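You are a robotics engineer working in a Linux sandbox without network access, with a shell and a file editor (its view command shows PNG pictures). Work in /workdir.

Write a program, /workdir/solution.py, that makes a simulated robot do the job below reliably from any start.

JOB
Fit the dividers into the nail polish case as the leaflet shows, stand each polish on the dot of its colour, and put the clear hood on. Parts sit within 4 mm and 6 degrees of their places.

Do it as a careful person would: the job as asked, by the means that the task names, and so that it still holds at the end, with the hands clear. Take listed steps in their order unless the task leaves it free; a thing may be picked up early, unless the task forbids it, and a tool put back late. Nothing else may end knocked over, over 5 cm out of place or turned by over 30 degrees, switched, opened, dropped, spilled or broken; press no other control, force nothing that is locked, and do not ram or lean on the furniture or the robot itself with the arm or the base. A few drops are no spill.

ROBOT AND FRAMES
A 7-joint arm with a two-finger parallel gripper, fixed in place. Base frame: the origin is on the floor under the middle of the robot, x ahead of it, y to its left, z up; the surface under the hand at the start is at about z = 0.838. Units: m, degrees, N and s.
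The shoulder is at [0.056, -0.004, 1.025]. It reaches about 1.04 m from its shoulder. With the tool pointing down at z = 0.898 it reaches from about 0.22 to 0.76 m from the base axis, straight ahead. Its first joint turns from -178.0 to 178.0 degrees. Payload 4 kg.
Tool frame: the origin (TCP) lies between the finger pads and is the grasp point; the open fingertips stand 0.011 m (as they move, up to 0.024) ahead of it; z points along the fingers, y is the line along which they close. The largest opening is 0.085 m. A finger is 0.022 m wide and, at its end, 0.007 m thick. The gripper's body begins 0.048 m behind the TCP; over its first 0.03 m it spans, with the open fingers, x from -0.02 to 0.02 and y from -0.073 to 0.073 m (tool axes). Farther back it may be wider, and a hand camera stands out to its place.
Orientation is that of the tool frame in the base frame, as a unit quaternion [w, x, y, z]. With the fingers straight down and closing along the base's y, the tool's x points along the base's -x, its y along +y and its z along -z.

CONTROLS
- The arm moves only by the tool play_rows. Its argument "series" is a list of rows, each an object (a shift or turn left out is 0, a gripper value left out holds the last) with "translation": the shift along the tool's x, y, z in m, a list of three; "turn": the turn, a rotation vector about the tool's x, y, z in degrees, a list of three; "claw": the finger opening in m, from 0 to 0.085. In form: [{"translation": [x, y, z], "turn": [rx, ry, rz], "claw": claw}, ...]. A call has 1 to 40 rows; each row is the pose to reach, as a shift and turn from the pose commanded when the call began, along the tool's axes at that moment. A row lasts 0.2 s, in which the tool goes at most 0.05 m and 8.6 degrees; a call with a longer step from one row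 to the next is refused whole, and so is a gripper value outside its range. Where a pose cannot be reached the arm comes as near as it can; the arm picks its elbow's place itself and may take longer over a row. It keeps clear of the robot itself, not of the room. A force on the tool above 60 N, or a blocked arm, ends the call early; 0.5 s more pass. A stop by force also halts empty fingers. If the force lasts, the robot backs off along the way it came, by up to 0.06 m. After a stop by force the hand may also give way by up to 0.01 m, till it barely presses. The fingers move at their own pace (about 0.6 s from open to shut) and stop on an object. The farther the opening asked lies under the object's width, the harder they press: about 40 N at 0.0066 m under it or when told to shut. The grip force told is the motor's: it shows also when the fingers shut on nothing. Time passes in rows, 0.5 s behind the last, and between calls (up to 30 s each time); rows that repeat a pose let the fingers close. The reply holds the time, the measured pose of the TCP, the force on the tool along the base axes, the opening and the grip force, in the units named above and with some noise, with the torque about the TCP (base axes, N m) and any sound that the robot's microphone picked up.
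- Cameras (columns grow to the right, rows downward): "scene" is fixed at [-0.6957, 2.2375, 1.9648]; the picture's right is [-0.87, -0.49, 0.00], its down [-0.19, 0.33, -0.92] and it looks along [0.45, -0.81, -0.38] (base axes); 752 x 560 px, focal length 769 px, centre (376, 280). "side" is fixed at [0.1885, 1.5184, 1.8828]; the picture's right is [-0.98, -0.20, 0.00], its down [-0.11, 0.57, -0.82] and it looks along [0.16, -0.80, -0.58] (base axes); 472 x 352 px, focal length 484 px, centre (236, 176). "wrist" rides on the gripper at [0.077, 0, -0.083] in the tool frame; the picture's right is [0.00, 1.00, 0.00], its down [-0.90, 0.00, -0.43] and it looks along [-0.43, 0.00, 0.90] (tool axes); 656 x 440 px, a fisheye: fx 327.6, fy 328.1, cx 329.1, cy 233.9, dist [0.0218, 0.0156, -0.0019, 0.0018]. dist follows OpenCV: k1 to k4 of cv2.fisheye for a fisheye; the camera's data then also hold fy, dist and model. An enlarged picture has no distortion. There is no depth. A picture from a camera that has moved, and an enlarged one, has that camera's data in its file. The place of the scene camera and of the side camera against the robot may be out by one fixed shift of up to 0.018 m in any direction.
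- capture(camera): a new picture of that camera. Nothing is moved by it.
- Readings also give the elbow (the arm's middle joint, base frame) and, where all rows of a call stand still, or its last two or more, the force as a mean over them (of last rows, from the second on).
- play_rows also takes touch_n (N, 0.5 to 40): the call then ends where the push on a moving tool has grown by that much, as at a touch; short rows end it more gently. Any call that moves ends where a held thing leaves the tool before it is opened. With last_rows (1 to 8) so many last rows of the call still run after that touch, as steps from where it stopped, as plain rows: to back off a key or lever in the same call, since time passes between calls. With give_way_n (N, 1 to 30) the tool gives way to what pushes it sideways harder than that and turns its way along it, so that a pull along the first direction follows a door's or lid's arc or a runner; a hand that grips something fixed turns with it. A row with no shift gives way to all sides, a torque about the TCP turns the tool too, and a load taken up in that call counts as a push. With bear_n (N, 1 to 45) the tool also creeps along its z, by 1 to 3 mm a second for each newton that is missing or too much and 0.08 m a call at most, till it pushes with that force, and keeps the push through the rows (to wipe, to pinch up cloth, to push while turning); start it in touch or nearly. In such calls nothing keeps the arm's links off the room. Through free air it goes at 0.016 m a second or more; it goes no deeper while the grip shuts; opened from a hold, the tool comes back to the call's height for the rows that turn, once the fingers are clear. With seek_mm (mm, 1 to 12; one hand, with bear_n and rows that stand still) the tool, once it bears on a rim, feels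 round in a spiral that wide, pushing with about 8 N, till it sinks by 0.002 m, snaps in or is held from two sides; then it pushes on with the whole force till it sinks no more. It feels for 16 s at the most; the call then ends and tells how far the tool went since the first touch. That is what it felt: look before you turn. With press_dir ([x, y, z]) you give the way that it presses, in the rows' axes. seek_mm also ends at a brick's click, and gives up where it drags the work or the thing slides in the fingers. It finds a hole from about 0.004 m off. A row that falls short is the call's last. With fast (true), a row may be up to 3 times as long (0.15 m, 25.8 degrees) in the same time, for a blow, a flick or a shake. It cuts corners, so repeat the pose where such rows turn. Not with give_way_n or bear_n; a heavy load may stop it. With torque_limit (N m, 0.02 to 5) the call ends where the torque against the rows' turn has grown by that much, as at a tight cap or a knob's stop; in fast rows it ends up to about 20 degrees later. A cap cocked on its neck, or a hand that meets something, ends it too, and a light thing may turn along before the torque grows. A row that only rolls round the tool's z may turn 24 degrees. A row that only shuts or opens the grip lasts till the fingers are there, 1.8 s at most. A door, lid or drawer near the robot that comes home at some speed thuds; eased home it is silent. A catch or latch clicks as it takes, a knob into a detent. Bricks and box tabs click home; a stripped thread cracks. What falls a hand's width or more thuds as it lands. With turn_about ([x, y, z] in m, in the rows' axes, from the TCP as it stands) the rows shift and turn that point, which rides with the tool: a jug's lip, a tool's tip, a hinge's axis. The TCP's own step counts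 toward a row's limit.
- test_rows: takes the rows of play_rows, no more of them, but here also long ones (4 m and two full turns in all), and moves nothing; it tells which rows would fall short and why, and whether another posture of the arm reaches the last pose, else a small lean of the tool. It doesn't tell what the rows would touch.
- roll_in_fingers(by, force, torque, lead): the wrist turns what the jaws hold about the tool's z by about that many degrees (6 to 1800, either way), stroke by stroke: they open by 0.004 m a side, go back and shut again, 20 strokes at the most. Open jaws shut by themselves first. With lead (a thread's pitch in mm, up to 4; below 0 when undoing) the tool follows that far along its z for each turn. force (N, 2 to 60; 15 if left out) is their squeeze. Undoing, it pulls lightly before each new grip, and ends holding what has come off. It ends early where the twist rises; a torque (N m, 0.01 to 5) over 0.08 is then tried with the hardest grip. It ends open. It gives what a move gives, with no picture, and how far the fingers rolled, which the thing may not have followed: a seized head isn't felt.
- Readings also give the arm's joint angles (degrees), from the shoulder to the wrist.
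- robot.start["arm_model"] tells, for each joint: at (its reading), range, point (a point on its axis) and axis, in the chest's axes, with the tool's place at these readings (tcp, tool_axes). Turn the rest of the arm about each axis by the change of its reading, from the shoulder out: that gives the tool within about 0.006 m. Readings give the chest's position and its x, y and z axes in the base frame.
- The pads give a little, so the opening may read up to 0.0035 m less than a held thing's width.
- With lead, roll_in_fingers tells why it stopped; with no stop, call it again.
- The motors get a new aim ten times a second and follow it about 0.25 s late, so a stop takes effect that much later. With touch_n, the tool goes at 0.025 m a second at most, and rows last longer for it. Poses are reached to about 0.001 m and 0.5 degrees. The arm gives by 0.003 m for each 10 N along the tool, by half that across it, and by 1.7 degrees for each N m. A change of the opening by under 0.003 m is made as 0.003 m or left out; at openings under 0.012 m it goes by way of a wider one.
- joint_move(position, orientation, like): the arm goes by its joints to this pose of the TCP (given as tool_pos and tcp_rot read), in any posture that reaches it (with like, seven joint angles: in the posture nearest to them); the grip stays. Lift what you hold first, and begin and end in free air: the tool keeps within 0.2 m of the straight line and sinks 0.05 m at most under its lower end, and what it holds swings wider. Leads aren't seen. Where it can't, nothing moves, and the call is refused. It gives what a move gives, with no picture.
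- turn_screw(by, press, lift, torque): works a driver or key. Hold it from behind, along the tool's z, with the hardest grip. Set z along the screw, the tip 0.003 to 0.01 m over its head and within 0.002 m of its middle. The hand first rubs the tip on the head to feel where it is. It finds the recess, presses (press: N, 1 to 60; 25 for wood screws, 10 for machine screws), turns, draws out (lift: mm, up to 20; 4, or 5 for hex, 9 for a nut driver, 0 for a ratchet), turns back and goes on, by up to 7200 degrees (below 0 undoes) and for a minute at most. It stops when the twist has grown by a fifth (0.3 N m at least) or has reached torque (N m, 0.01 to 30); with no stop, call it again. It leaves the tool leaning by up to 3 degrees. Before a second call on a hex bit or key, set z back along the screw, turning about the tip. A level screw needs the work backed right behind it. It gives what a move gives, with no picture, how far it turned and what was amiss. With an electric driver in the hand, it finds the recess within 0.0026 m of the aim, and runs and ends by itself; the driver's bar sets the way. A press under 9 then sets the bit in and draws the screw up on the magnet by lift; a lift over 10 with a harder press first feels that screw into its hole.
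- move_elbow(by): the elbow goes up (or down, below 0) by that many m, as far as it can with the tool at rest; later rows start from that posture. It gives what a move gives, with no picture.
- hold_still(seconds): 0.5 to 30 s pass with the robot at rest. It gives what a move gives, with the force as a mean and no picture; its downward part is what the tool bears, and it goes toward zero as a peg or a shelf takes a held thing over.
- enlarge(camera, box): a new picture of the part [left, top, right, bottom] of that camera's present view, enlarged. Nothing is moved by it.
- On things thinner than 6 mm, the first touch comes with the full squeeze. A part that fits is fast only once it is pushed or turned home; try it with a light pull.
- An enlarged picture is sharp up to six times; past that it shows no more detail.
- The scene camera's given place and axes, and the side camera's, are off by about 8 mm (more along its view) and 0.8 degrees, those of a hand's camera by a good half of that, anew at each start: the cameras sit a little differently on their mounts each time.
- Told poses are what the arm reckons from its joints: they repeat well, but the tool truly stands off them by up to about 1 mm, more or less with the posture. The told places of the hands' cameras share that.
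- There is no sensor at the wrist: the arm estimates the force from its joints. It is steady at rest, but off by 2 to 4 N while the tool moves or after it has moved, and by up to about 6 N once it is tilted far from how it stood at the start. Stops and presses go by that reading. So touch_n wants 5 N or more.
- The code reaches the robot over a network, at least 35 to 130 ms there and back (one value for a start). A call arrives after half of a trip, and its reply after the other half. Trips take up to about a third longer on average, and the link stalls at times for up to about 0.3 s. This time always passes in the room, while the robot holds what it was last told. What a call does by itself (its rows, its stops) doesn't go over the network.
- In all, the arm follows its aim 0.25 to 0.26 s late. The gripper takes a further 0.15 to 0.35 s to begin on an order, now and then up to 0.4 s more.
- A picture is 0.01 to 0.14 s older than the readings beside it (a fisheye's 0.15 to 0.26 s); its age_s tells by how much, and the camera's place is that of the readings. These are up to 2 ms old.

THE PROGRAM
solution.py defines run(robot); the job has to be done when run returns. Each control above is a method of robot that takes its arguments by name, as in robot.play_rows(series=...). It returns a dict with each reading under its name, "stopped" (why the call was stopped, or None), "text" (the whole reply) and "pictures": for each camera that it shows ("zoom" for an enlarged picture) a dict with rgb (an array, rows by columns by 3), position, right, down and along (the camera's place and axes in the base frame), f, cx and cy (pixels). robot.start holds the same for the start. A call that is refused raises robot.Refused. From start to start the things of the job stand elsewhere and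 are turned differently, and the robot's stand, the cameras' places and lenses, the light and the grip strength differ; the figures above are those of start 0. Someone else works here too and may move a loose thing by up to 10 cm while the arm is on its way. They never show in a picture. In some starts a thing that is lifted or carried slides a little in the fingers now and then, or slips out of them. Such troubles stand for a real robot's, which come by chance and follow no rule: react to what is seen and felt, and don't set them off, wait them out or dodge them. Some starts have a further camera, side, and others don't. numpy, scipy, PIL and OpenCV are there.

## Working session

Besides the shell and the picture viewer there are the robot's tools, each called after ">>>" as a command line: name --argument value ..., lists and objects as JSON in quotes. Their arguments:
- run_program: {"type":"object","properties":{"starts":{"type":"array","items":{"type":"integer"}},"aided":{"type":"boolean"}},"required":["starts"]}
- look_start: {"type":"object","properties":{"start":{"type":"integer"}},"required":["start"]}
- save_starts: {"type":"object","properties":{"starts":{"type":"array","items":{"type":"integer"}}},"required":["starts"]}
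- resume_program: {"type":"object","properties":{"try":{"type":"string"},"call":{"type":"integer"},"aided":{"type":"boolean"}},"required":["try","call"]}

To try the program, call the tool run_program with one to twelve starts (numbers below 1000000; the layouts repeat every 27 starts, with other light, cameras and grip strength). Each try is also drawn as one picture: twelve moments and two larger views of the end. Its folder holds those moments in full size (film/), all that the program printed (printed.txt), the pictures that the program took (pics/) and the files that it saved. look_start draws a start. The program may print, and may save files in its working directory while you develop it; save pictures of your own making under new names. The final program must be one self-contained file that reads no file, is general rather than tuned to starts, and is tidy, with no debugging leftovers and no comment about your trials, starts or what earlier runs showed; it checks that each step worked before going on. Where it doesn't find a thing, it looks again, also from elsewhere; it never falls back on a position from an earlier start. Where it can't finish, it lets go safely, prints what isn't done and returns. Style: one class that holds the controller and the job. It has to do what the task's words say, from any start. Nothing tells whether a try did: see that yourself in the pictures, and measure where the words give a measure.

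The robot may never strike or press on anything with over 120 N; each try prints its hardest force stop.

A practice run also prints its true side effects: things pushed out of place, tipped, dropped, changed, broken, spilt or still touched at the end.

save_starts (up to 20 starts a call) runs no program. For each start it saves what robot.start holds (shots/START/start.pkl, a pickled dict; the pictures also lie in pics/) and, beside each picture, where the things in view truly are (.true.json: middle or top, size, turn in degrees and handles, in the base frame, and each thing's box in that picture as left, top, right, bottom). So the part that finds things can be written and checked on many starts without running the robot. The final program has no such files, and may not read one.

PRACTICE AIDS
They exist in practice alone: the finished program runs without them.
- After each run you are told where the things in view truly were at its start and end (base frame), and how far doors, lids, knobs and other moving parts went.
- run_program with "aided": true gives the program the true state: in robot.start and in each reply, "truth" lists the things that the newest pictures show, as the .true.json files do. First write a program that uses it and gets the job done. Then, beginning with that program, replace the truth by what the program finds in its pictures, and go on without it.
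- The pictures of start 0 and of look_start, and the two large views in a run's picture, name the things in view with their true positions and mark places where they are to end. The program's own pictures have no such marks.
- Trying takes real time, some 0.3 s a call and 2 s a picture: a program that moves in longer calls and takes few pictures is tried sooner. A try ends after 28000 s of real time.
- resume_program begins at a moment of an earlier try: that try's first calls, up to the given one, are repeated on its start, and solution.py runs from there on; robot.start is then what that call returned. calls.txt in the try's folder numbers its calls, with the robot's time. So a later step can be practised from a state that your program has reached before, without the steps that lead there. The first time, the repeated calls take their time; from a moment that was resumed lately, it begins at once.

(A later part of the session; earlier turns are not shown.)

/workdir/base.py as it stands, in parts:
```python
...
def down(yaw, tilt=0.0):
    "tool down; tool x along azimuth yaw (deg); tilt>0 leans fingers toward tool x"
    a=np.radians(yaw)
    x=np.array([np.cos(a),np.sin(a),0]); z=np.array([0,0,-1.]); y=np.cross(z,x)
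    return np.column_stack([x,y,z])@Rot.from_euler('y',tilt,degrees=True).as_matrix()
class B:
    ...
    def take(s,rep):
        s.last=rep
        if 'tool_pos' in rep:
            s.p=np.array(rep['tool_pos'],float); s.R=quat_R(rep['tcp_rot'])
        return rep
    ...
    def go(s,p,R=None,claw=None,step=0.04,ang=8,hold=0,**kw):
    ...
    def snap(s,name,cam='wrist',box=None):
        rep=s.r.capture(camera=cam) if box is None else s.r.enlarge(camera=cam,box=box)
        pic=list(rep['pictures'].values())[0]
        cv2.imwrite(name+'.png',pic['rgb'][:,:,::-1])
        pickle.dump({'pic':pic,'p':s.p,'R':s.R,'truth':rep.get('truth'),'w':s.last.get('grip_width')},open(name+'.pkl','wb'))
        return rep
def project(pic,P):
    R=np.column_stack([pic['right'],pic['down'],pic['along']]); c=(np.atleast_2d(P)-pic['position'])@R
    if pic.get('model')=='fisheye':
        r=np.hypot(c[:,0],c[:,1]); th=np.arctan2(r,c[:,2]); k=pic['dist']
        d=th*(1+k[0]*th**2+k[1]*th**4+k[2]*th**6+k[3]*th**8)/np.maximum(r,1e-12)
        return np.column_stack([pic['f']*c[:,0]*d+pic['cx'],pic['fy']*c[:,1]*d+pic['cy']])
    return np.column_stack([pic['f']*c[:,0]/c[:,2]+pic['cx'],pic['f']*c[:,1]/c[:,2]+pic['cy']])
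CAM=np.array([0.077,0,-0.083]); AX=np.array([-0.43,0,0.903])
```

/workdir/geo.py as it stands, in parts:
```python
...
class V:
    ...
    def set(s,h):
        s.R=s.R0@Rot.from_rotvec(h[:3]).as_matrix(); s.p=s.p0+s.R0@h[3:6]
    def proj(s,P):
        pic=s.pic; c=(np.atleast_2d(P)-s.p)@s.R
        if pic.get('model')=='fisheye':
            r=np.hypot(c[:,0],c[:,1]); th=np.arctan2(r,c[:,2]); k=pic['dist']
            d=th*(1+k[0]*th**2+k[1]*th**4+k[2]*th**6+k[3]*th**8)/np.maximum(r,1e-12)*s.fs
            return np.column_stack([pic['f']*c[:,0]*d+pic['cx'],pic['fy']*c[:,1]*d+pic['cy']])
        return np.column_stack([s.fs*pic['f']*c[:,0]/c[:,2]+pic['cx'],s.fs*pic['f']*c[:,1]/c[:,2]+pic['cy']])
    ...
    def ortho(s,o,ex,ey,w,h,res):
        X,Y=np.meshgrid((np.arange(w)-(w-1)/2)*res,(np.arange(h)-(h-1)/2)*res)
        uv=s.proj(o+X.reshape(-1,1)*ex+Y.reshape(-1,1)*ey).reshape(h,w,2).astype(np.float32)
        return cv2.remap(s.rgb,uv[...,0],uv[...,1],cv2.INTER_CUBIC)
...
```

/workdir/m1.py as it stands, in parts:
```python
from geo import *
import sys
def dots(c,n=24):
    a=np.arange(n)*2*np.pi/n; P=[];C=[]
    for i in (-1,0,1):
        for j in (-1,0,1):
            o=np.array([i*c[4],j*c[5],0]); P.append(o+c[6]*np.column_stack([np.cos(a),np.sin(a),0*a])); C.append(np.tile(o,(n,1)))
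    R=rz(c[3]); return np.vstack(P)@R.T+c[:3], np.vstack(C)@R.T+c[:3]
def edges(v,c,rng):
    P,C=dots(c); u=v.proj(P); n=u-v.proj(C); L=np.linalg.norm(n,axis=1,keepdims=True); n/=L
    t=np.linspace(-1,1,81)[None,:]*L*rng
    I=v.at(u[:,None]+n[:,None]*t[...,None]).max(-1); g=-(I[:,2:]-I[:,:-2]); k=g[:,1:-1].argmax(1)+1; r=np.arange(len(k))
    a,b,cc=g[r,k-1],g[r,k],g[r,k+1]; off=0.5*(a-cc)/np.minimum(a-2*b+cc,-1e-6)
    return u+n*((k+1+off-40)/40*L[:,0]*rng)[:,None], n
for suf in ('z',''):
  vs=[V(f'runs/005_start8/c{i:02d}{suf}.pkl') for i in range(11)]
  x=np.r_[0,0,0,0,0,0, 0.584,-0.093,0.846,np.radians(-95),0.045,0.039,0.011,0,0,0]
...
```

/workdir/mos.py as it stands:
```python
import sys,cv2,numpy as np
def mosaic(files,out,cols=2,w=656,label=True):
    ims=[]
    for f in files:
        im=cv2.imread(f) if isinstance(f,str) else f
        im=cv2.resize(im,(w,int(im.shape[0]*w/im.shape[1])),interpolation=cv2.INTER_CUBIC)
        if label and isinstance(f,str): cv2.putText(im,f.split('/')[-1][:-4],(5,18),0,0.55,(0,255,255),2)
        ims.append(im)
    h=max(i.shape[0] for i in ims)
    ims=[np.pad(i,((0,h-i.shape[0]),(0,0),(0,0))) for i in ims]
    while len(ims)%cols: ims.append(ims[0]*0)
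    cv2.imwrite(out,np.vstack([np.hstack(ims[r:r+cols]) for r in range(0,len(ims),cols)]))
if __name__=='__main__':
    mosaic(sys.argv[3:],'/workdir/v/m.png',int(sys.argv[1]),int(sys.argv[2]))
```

```bash
cd /workdir/runs/006_start8; head -42 printed.txt | cut -c1-520 | grep -v chest; python3 ../../mos.py 3 600 d0z.png d1z.png d2z.png d3z.png d4z.png zC.png
```

```text
t: 8.8
tool_pos: [0.45, -0.1004, 1.15]
tcp_rot: [0.0, 0.996, 0.0, 0.086]
contact_force: [-0.7, -1.2, -1.5]
torque: [0.14, -0.12, -0.05]
grip_width: 0.0852
grip_force: 0.1
joint angles: [-9.7, 4.8, 8.0, 83.2, -3.7, 82.5, 17.8]
elbow: [0.0951, -0.011, 1.4439]
16
{'stopped': None, 'text': 'would fall short: row 2, 3 (row 2: joint 6 at its end (1 is at the shoulder); short by 0.176 m and 0.0 degrees; another posture of the arm reaches the last pose)', 'would fall short': 'row 2, 3 (row 2: joint 6 at its end (1 is at the shoulder); short by 0.176 m and 0.0 degrees; another posture of the arm reaches the last pose)', 'truth': [{'name': 'nail polish case', 'centre': [0.584, -0.093, 0.861], 'size': [0.156, 0.138, 0.046], 'yaw': -95.0, 'tilt': 0, 'foot_top_z': [0.838, 0.884]}, {'
{'stopped': None, 'text': 'every row is in reach', 'every row is in reach': '', 'truth': [{'name': 'nail polish case', 'centre': [0.584, -0.093, 0.861], 'size': [0.156, 0.138, 0.046], 'yaw': -95.0, 'tilt': 0, 'foot_top_z': [0.838, 0.884]}, {'name': 'long grey divider', 'centre': [0.528, -0.227, 0.863], 'size': [0.133, 0.004, 0.034], 'yaw': 4.0, 'tilt': 0, 'foot_top_z': [0.846, 0.88]}, {'name': 'short brown divider', 'centre': [0.533, -0.303, 0.863], 'size': [0.115, 0.004, 0.034], 'yaw': 4.0, 'tilt': 0, 'foot_top_z'
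go [ 0.584  -0.071   0.9917] err mm [0.7 0.3 0.2] deg [-0.07 -0.   -0.  ] F [-1.1, -1.1, 0.4] w 0.0852 0.1 q [8.9, 32.4, 19.0, 74.3, 0.0, 73.5, -82.9] t 12.2 []
go [ 0.48   -0.0227  1.0147] err mm [-1.  -0.1 -0. ] deg [-0.07 -0.   -0.  ] F [1.6, -1.2, -0.6] w 0.0852 0.0 q [18.4, 17.5, 19.2, 93.1, 4.7, 70.4, -91.6] t 13.9 []
go [0.5137 0.011  1.0147] err mm [0.7 0.4 0.2] deg [ 0.01 -0.33 -0.11] F [-0.1, -0.3, -1.0] w 0.0852 0.2 q [3.0, 14.5, 1.9, 96.5, -0.3, 58.7, -1.2] t 17.4 []
go [ 0.4735 -0.197   0.9909] err mm [ 0.1 -0.8  0.3] deg [0.06 0.51 0.25] F [0.2, 0.3, 0.1] w 0.0852 0.0 q [-29.1, 10.8, 7.1, 111.0, -24.3, 40.6, 52.2] t 19.7 []
go [ 0.53   -0.093   0.9413] err mm [ 0.1  1.1 -0.2] deg [ 0.14 -0.29 -0.09] F [1.4, -1.7, -0.5] w 0.0852 0.1 q [-11.8, 15.8, 4.6, 115.9, -19.3, 25.1, 31.6] t 21.6 []
go [ 0.48   -0.1633  1.0147] err mm [ 0.2 -0.4  0.4] deg [-0.1  -0.01  0.08] F [-1.5, -1.8, -1.2] w 0.0852 0.0 q [-35.4, 24.7, -12.1, 82.1, -4.1, 77.7, 115.2] t 25.1 []
go [ 0.584  -0.09    0.9933] err mm [ 0.4  0.3 -0.8] deg [-0.   -0.16 -0.32] F [-1.1, 0.0, -0.8] w 0.0852 0.0 q [-15.8, 33.1, -10.6, 71.5, 5.9, 75.7, 95.2] t 27.1 []
go [ 0.6559 -0.2081  1.0007] err mm [ 0.5  0.3 -0.1] deg [0.   0.12 0.19] F [0.2, 0.3, -2.5] w 0.0852 0.1 q [-30.6, 66.5, -16.2, 8.0, -8.9, 116.3, 109.6] t 29.5 []
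go [ 0.6567 -0.2078  1.0006] err mm [ 0.2 -0.9  0.5] deg [0. 0. 0.] F [0.6, -0.3, -1.4] w 0.0852 0.1 q [-30.5, 67.2, -16.1, 6.4, -9.0, 117.2, 109.4] t 30.6 []
go [ 0.6572 -0.2087  1.0011] err mm [-0.4 -0.1 -0.2] deg [0. 0. 0.] F [0.6, -0.3, -1.4] w 0.0852 0.2 q [-30.5, 67.2, -16.1, 6.4, -9.0, 117.2, 109.4] t 31.4 []
go [ 0.6565 -0.2088  1.0009] err mm [0.3 0.  0. ] deg [0. 0. 0.] F [0.7, -0.3, -1.2] w 0.0852 0.1 q [-30.5, 67.2, -16.1, 6.4, -9.0, 117.2, 109.4] t 32.1 []
go [ 0.6568 -0.2085  1.0009] err mm [-0.1  0.4  0.8] deg [-0.1  -0.06 -0.1 ] F [0.6, -1.6, -0.7] w 0.0852 0.1 q [-30.5, 66.7, -16.2, 7.3, -8.9, 116.7, 109.5] t 33.0 []
go [ 0.6567 -0.2083  1.0017] err mm [ 0.1  0.7 -0.5] deg [0.1  0.06 0.1 ] F [0.8, -1.0, -1.3] w 0.0852 0.2 q [-30.5, 66.9, -16.2, 7.1, -9.0, 116.8, 109.4] t 33.8 []
go [ 0.6568 -0.2066  1.0012] err mm [-0.7 -0.3  0.3] deg [0. 0. 0.] F [1.0, -1.0, -0.6] w 0.0852 0.0 q [-30.6, 66.2, -16.2, 8.6, -8.9, 116.0, 109.5] t 34.5 []
go [ 0.6561 -0.2069  1.0005] err mm [ 0.  -0.4 -0. ] deg [0. 0. 0.] F [1.5, -1.1, -0.3] w 0.0852 0.0 q [-30.8, 66.0, -16.2, 9.3, -8.9, 115.5, 109.7] t 35.3 []
go [ 0.6561 -0.2073  1.0008] err mm [ 0.   0.2 -0.4] deg [0. 0. 0.] F [1.6, -1.1, -0.4] w 0.0852 0.0 q [-30.7, 66.0, -16.2, 9.3, -8.9, 115.5, 109.6] t 36.0 []
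t: 37.6
tool_pos: [0.6561, -0.2071, 1.0004]
tcp_rot: [-0.154, 0.689, 0.691, 0.152]
contact_force: [1.6, -1.1, -0.4]
mean force: [1.58, -1.11, -0.4]
torque: [0.34, 0.37, 0.22]
grip_width: 0.0852
grip_force: 0.0
joint angles: [-30.7, 66.0, -16.2, 9.3, -8.9, 115.5, 109.6]
elbow: [0.3869, -0.201, 1.1981]
```

View /workdir/v/m.png

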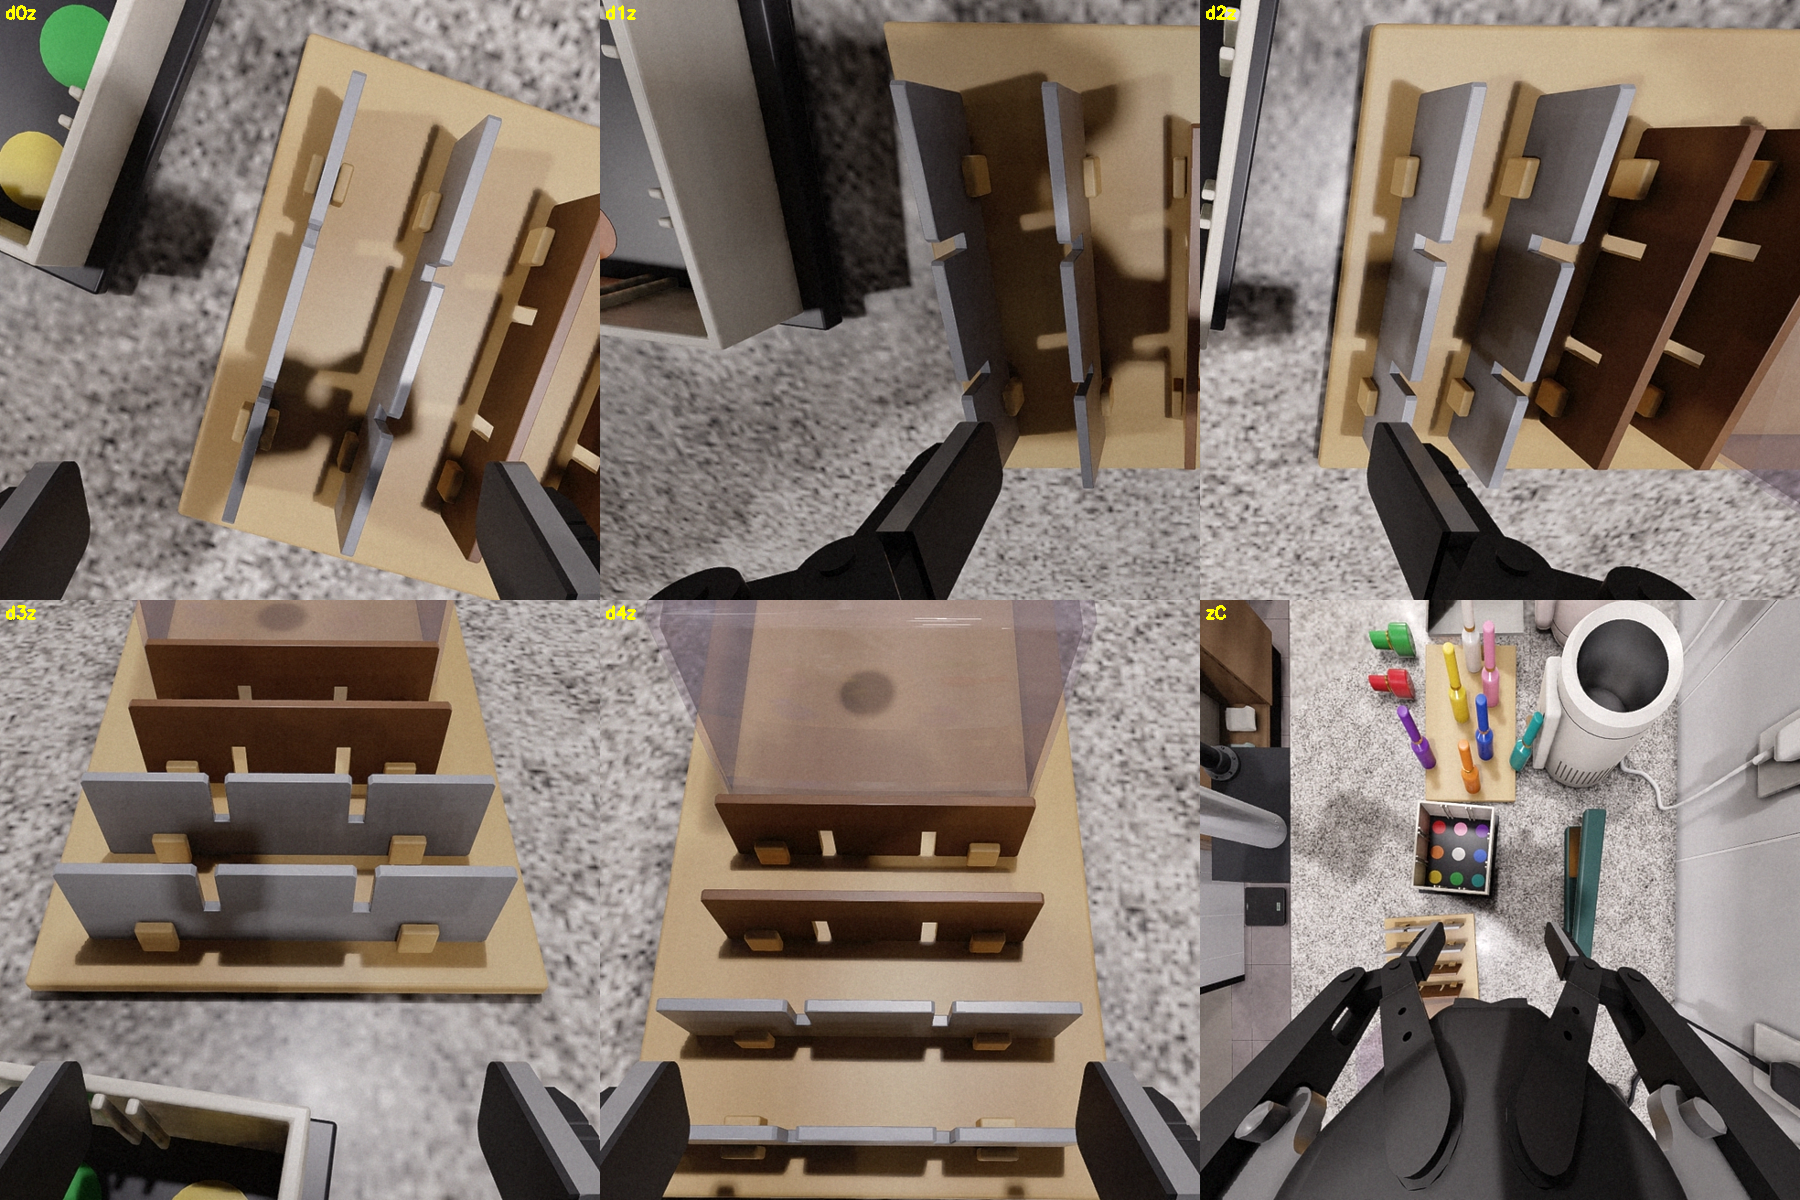

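```bash
cd /workdir; cat > m3.py <<'E'
from geo import *
exec(open('m1.py').read().split('for suf')[0].split('import sys')[1])
D='runs/006_start8/'
x0=np.load('x8.npy')[:13]
for suf in ('z',''):
  vs=[V(D+f'c{i:02d}{suf}.pkl') for i in range(8)]
  x=x0.copy()
  for rng in (0.6,0.3,0.15):
    for v in vs: v.set(x[:6])
    E=[edges(v,x[6:],rng) for v in vs]
    def res(x):
        P,_=dots(x[6:13]); o=[]
        for v,(e,n) in zip(vs,E):
            v.set(x[:6]); v.fs=1+(x[15] if len(x)>13 else 0); o.append(((v.proj(P)+(x[13:15]*1000 if len(x)>13 else 0)-e)*n).sum(1))
        return np.concatenate(o)
    r=least_squares(res,x,loss='cauchy',f_scale=1.0,x_scale=1e-3); x=r.x
  def show(x,r): print(suf,'rot',np.degrees(x[:3]).round(3),'t',(x[3:6]*1e3).round(2),'case',(x[6:9]*1e3).round(2),np.degrees(x[9]).round(2),(x[10:13]*1e3).round(2),np.median(abs(r.fun)).round(3),(x[13:]*1000).round(2))
  show(x,r)
  if suf: np.save('x8b.npy',x)
  for v,(e,n) in zip(vs,E):
    def res1(c):
        P,_=dots(np.r_[c,x[10:13]]); return ((v.proj(P)-e)*n).sum(1)
    r=least_squares(res1,x[6:10],loss='cauchy',f_scale=0.5,x_scale=1e-3); d=r.x-x[6:10]
    print('   ',(d[:3]*1e3).round(2),np.degrees(d[3]).round(2),np.median(abs(r.fun)).round(2))
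  r=least_squares(res,np.r_[x,0,0,0],loss='cauchy',f_scale=1.0,x_scale=1e-3); show(r.x,r)
# same pose, different zooms
x=np.load('x8b.npy'); base=V(D+'c07z.pkl')
for n in ('c07z','zA','zB','zC','c07'):
    v=V(D+n+'.pkl'); print(n,v.pic['f'],v.pic['cx'],v.pic['cy'],v.rgb.shape)
    if n=='zA': continue
    v.set(x[:6]); e,nn=edges(v,x[6:],0.3); P,_=dots(x[6:])
    r=least_squares(lambda o:((v.proj(P)+o-e)*nn).sum(1),[0,0],loss='cauchy'); print('   off px',r.x.round(2),'mrad',(r.x/v.pic['f']*1e3).round(2))
E
python3 m3.py
```

```text
z rot [ 0.085  0.361 -0.039] t [3.36 3.35 0.39] case [584.42 -93.46 849.13] -94.56 [45.92 39.92 12.01] 0.27 []
    [ 0.   -0.01  0.33] 0.04 0.12
    [-0.01 -0.05 -0.05] -0.02 0.18
    [0.15 0.2  0.06] 0.02 0.18
    [ 0.02  0.18 -0.25] -0.03 0.16
    [-0.02 -0.08 -0.07] 0.01 0.16
    [ 0.07 -0.06  0.09] -0.03 0.15
    [-0.15 -0.02  0.06] 0.01 0.14
    [ 0.07  0.19 -0.31] -0.03 0.15
z rot [ 0.186  0.33  -0.05 ] t [ 3.32  3.43 -0.04] case [584.43 -93.46 849.09] -94.55 [45.94 39.94 12.01] 0.254 [-0.61 -1.09  2.2 ]
 rot [ 0.09   0.376 -0.082] t [3.8  3.73 0.89] case [584.42 -93.46 848.66] -94.53 [45.89 39.88 12.02] 0.252 []
    [-0.04  0.06  0.47] 0.03 0.18
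    [ 0.08 -0.08 -0.22] -0.09 0.25
    [0.18 0.33 0.41] -0.06 0.25
    [ 0.08  0.21 -0.41] -0.03 0.28
    [-0.02 -0.12  0.04] 0.01 0.19
    [ 0.13 -0.08 -0.06] -0.07 0.24
    [-0.24  0.    0.09] 0.07 0.21
    [ 0.06  0.12 -0.29] 0.07 0.23
 rot [ 0.292  0.307 -0.088] t [3.76 3.66 1.41] case [584.42 -93.46 848.65] -94.53 [45.87 39.87 12.01] 0.255 [-0.45 -1.18 -1.48]
c07z 707.2 584.4 618.9 (656, 656, 3)
   off px [ 0.43 -0.24] mrad [ 0.61 -0.35]
zA 1817.2 197.5 1072.3 (656, 656, 3)
zB 326.0 330.2 456.9 (656, 656, 3)
   off px [ 0.05 -0.25] mrad [ 0.14 -0.78]
zC 152.9 327.8 327.8 (656, 656, 3)
   off px [-0.17 -0.25] mrad [-1.08 -1.65]
c07 327.6 329.1 233.9 (440, 656, 3)
   off px [-0.31 -0.56] mrad [-0.94 -1.72]
```

```bash
cd /workdir; cat > m4.py <<'E'
from geo import *
x=np.load('x8b.npy'); x5=np.load('x8.npy')
def grid(im,res,step=0.01):
    im=im[:,:,::-1].copy(); h,w=im.shape[:2]
    for k in range(-20,21):
        a=int(round((w-1)/2+k*step/res)); b=int(round((h-1)/2+k*step/res))
        cv2.line(im,(a,h//2-5),(a,h//2+5),(0,255,255),1); cv2.line(im,(w//2-5,b),(w//2+5,b),(0,255,255),1)
    return im
e=np.array([np.cos(np.radians(4)),np.sin(np.radians(4)),0]); n=np.array([-e[1],e[0],0]); Z=np.array([0,0,1.])
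v=V('runs/006_start8/d3z.pkl'); v.set(x[:6])
a=grid(v.ortho(np.array([.528,-.227,.863])+n*.002,e,-Z,1001,301,.00015),.00015)
v=V('runs/006_start8/d4z.pkl'); v.set(x[:6])
b=grid(v.ortho(np.array([.533,-.303,.863])+n*.002,e,-Z,1001,301,.00015),.00015)
v=V('runs/005_start8/p1z.pkl'); v.set(x[:6]); e2=np.array([np.cos(np.radians(-4)),np.sin(np.radians(-4)),0])
c=grid(v.ortho(np.array([.462,.214,.8525]),e2,np.cross(e2,Z),1001,401,.0001),.0001)
v=V('runs/005_start8/h2z.pkl'); v.set(x[:6])
d=grid(v.ortho(np.array([.542,-.441,.930]),-n,-e,1001,1003,.00018),.00018)
cv2.imwrite('v/m.png',np.hstack([np.vstack([a,b,c]),d]))
v=V('runs/005_start8/h3z.pkl'); v.set(x[:6])
a=grid(v.ortho(np.array([.542,-.441,.940]),-n,-Z,601,601,.0001),.0001)
b=grid(v.ortho(np.array([.542,-.441,.890])-e*.0665,-n,-Z,1201,601,.00018),.00018)
cv2.imwrite('v/m2.png',np.hstack([a,b]))
E
python3 m4.py
```

```text
(no output)
```

View /workdir/v/m.png

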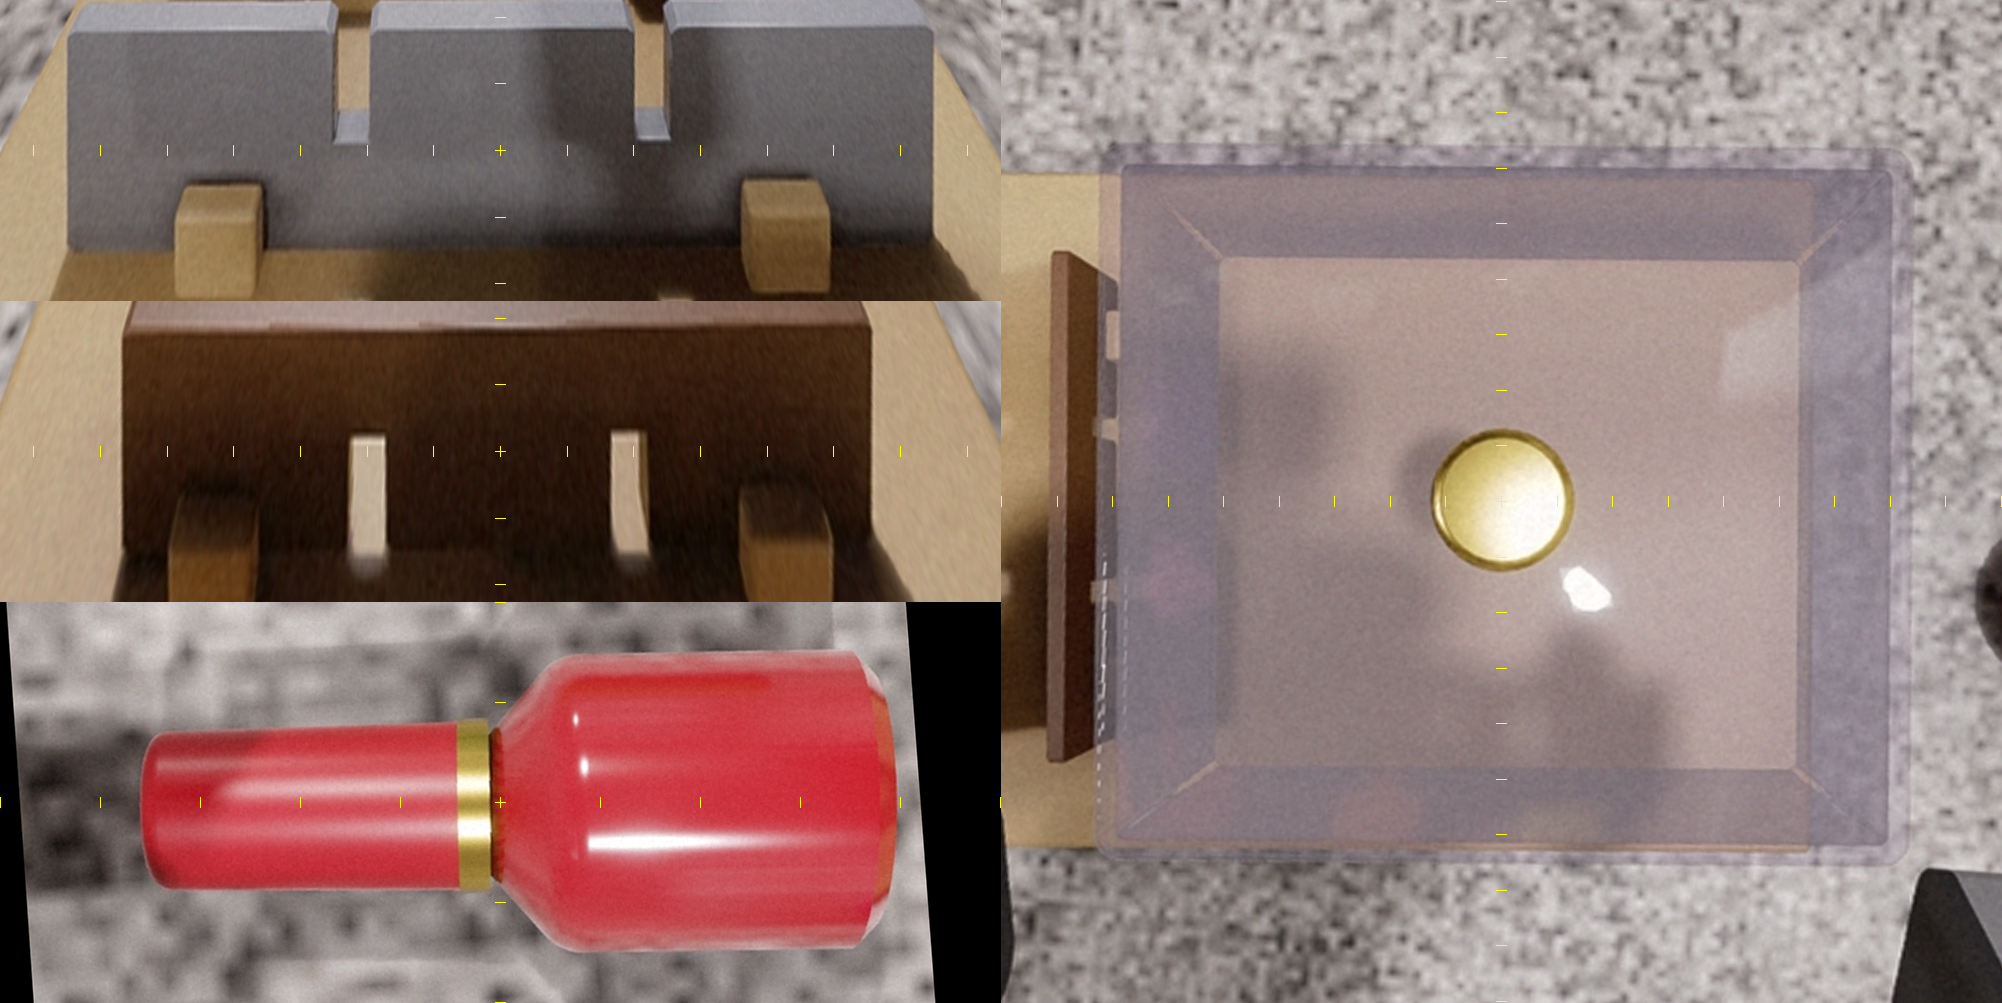

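View /workdir/v/m2.png

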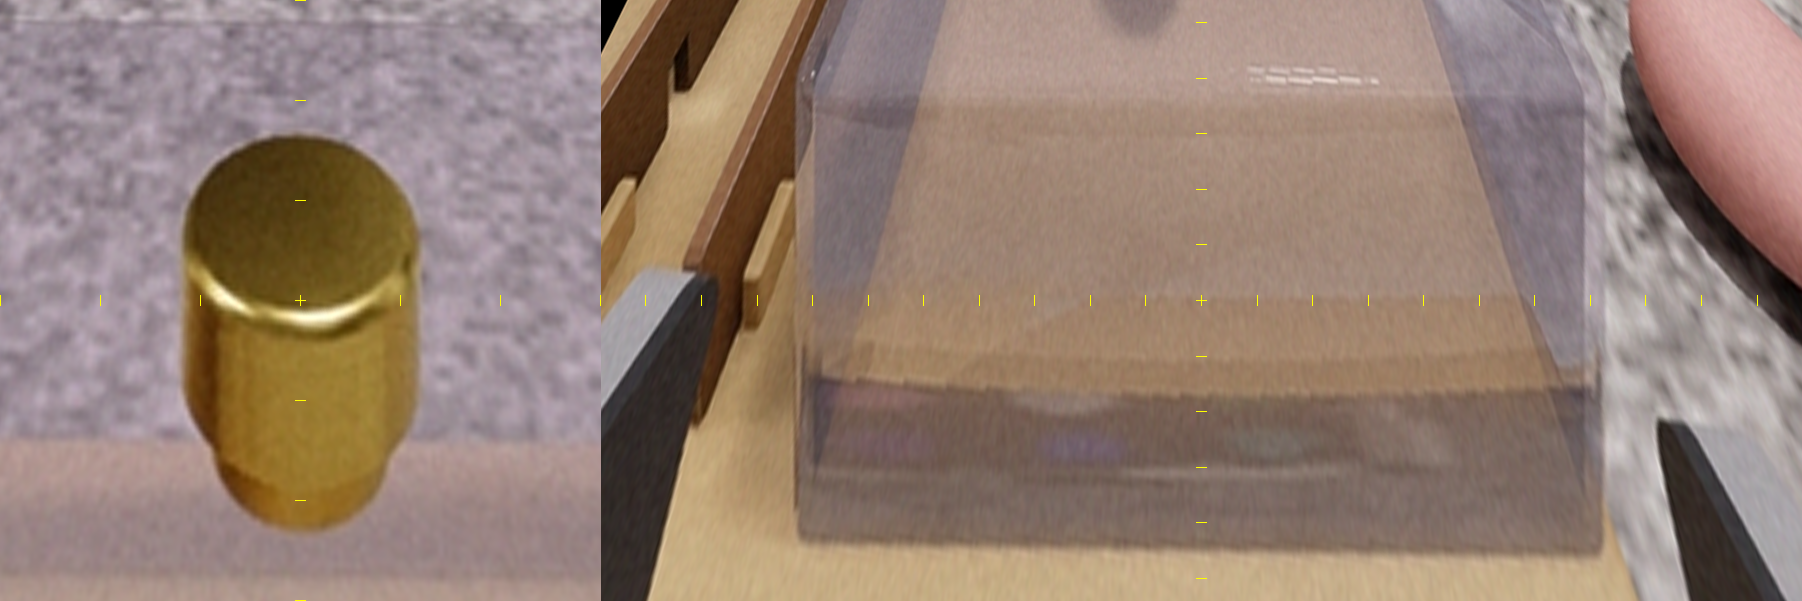

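```bash
cd /workdir; cat >> base.py <<'E'
def joints(p,R):
    sh=np.array([0.06,0,1.025]); w=p-0.3095*R[:,2]-sh
    az=np.arctan2(w[1],w[0]); r=np.hypot(w[0],w[1]); d=np.hypot(r,w[2]); a,b=0.421,0.3145
    q4=np.arccos(np.clip((d*d-a*a-b*b)/(2*a*b),-1,1)); q2=np.arctan2(r,w[2])-np.arctan2(b*np.sin(q4),a+b*np.cos(q4))
    M=Rot.from_euler('ZY',[az,q2+q4]).as_matrix().T@R@np.diag([-1,-1,1.])
    e=Rot.from_matrix(M).as_euler('ZYZ')
    return np.degrees([az,q2,0,q4,-e[0],e[1],-e[2]])
def campose(C,yaw,tilt):
    R=down(yaw,tilt); return np.array(C)-R@CAM,R
E
cat > body.py <<'E'
def run(robot):
    b=B(robot)
    T={}
    for t in robot.start['truth']: T.setdefault(t['name'],[]).append(t)
    c=np.array(T['nail polish case'][0]['centre']); c[2]=0.85
    A=0 if c[1]<0.2 else 45
    u=np.array([np.cos(np.radians(A)),np.sin(np.radians(A)),0]); v=np.array([-u[1],u[0],0])
    az=lambda P:np.degrees(np.arctan2(P[1],P[0]-.06))
    def jm(p,R):
        q=Rot.from_matrix(R).as_quat(); like=joints(p,R)
        b.take(robot.joint_move(position=list(p),orientation=[q[3],q[0],q[1],q[2]],like=list(like))); print('jm',like.round(),b.last['joint angles'])
    def view(name,C):
        for tilt in (20,25,30,35,40,45,50,55,60):
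            p,R=campose(C,az(C),tilt); q=joints(p,R)
            if q[3]>25 and q[5]<105: break
        print(name,tilt,q.round()); b.go(p,R,hold=1); b.snap(name)
    C=c-0.1*u; C[2]=1.27
    jm(*campose(C,az(C),20))
    def pose(P,yaw,tilt,d,up=6,side=0):
        R=down(yaw,tilt)
        a=R@Rot.from_euler('yx',[up,side],degrees=True).apply(AX)
        return np.array(P)-a*d-R@CAM,R
    for i,(yaw,tilt,d,up,side) in enumerate([(-90,0,.25,12,18),(-90,10,.28,18,-18),(0,15,.28,18,-22),(0,15,.26,14,22),(90,10,.28,18,18),(90,0,.25,12,-18)]):
        b.go(*pose(c,yaw+az(c),tilt,d,up,side),hold=2)
        w=project(b.snap('cw%d'%i)['pictures']['wrist'],c)[0] if i==0 else project(dict(position=b.p+b.R@CAM,right=b.R[:,1],down=b.R@[-.903,0,-.43],along=b.R@AX,f=327.6,fy=328.1,cx=329.1,cy=233.9,model='fisheye',dist=[0.0218, 0.0156, -0.0019, 0.0018]),c)[0]
        b.snap('c%d'%i,'wrist',[int(max(0,w[0]-110)),int(max(0,w[1]-110)),int(min(656,w[0]+110)),int(min(440,w[1]+110))])
    b.go(b.p+[0,0,.1])
    for i,(du,dv) in enumerate([(-.1,0),(-.1,-.17),(-.1,-.35),(.03,-.3),(-.1,.12),(-.1,.26),(-.1,.40),(.08,.42),(.08,.28),(.08,.14)]):
        C=c+du*u+dv*v; C[2]=1.27
        view('s%d'%i,C)
E
cat base.py body.py > solution.py
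```

```text
(no output)
```

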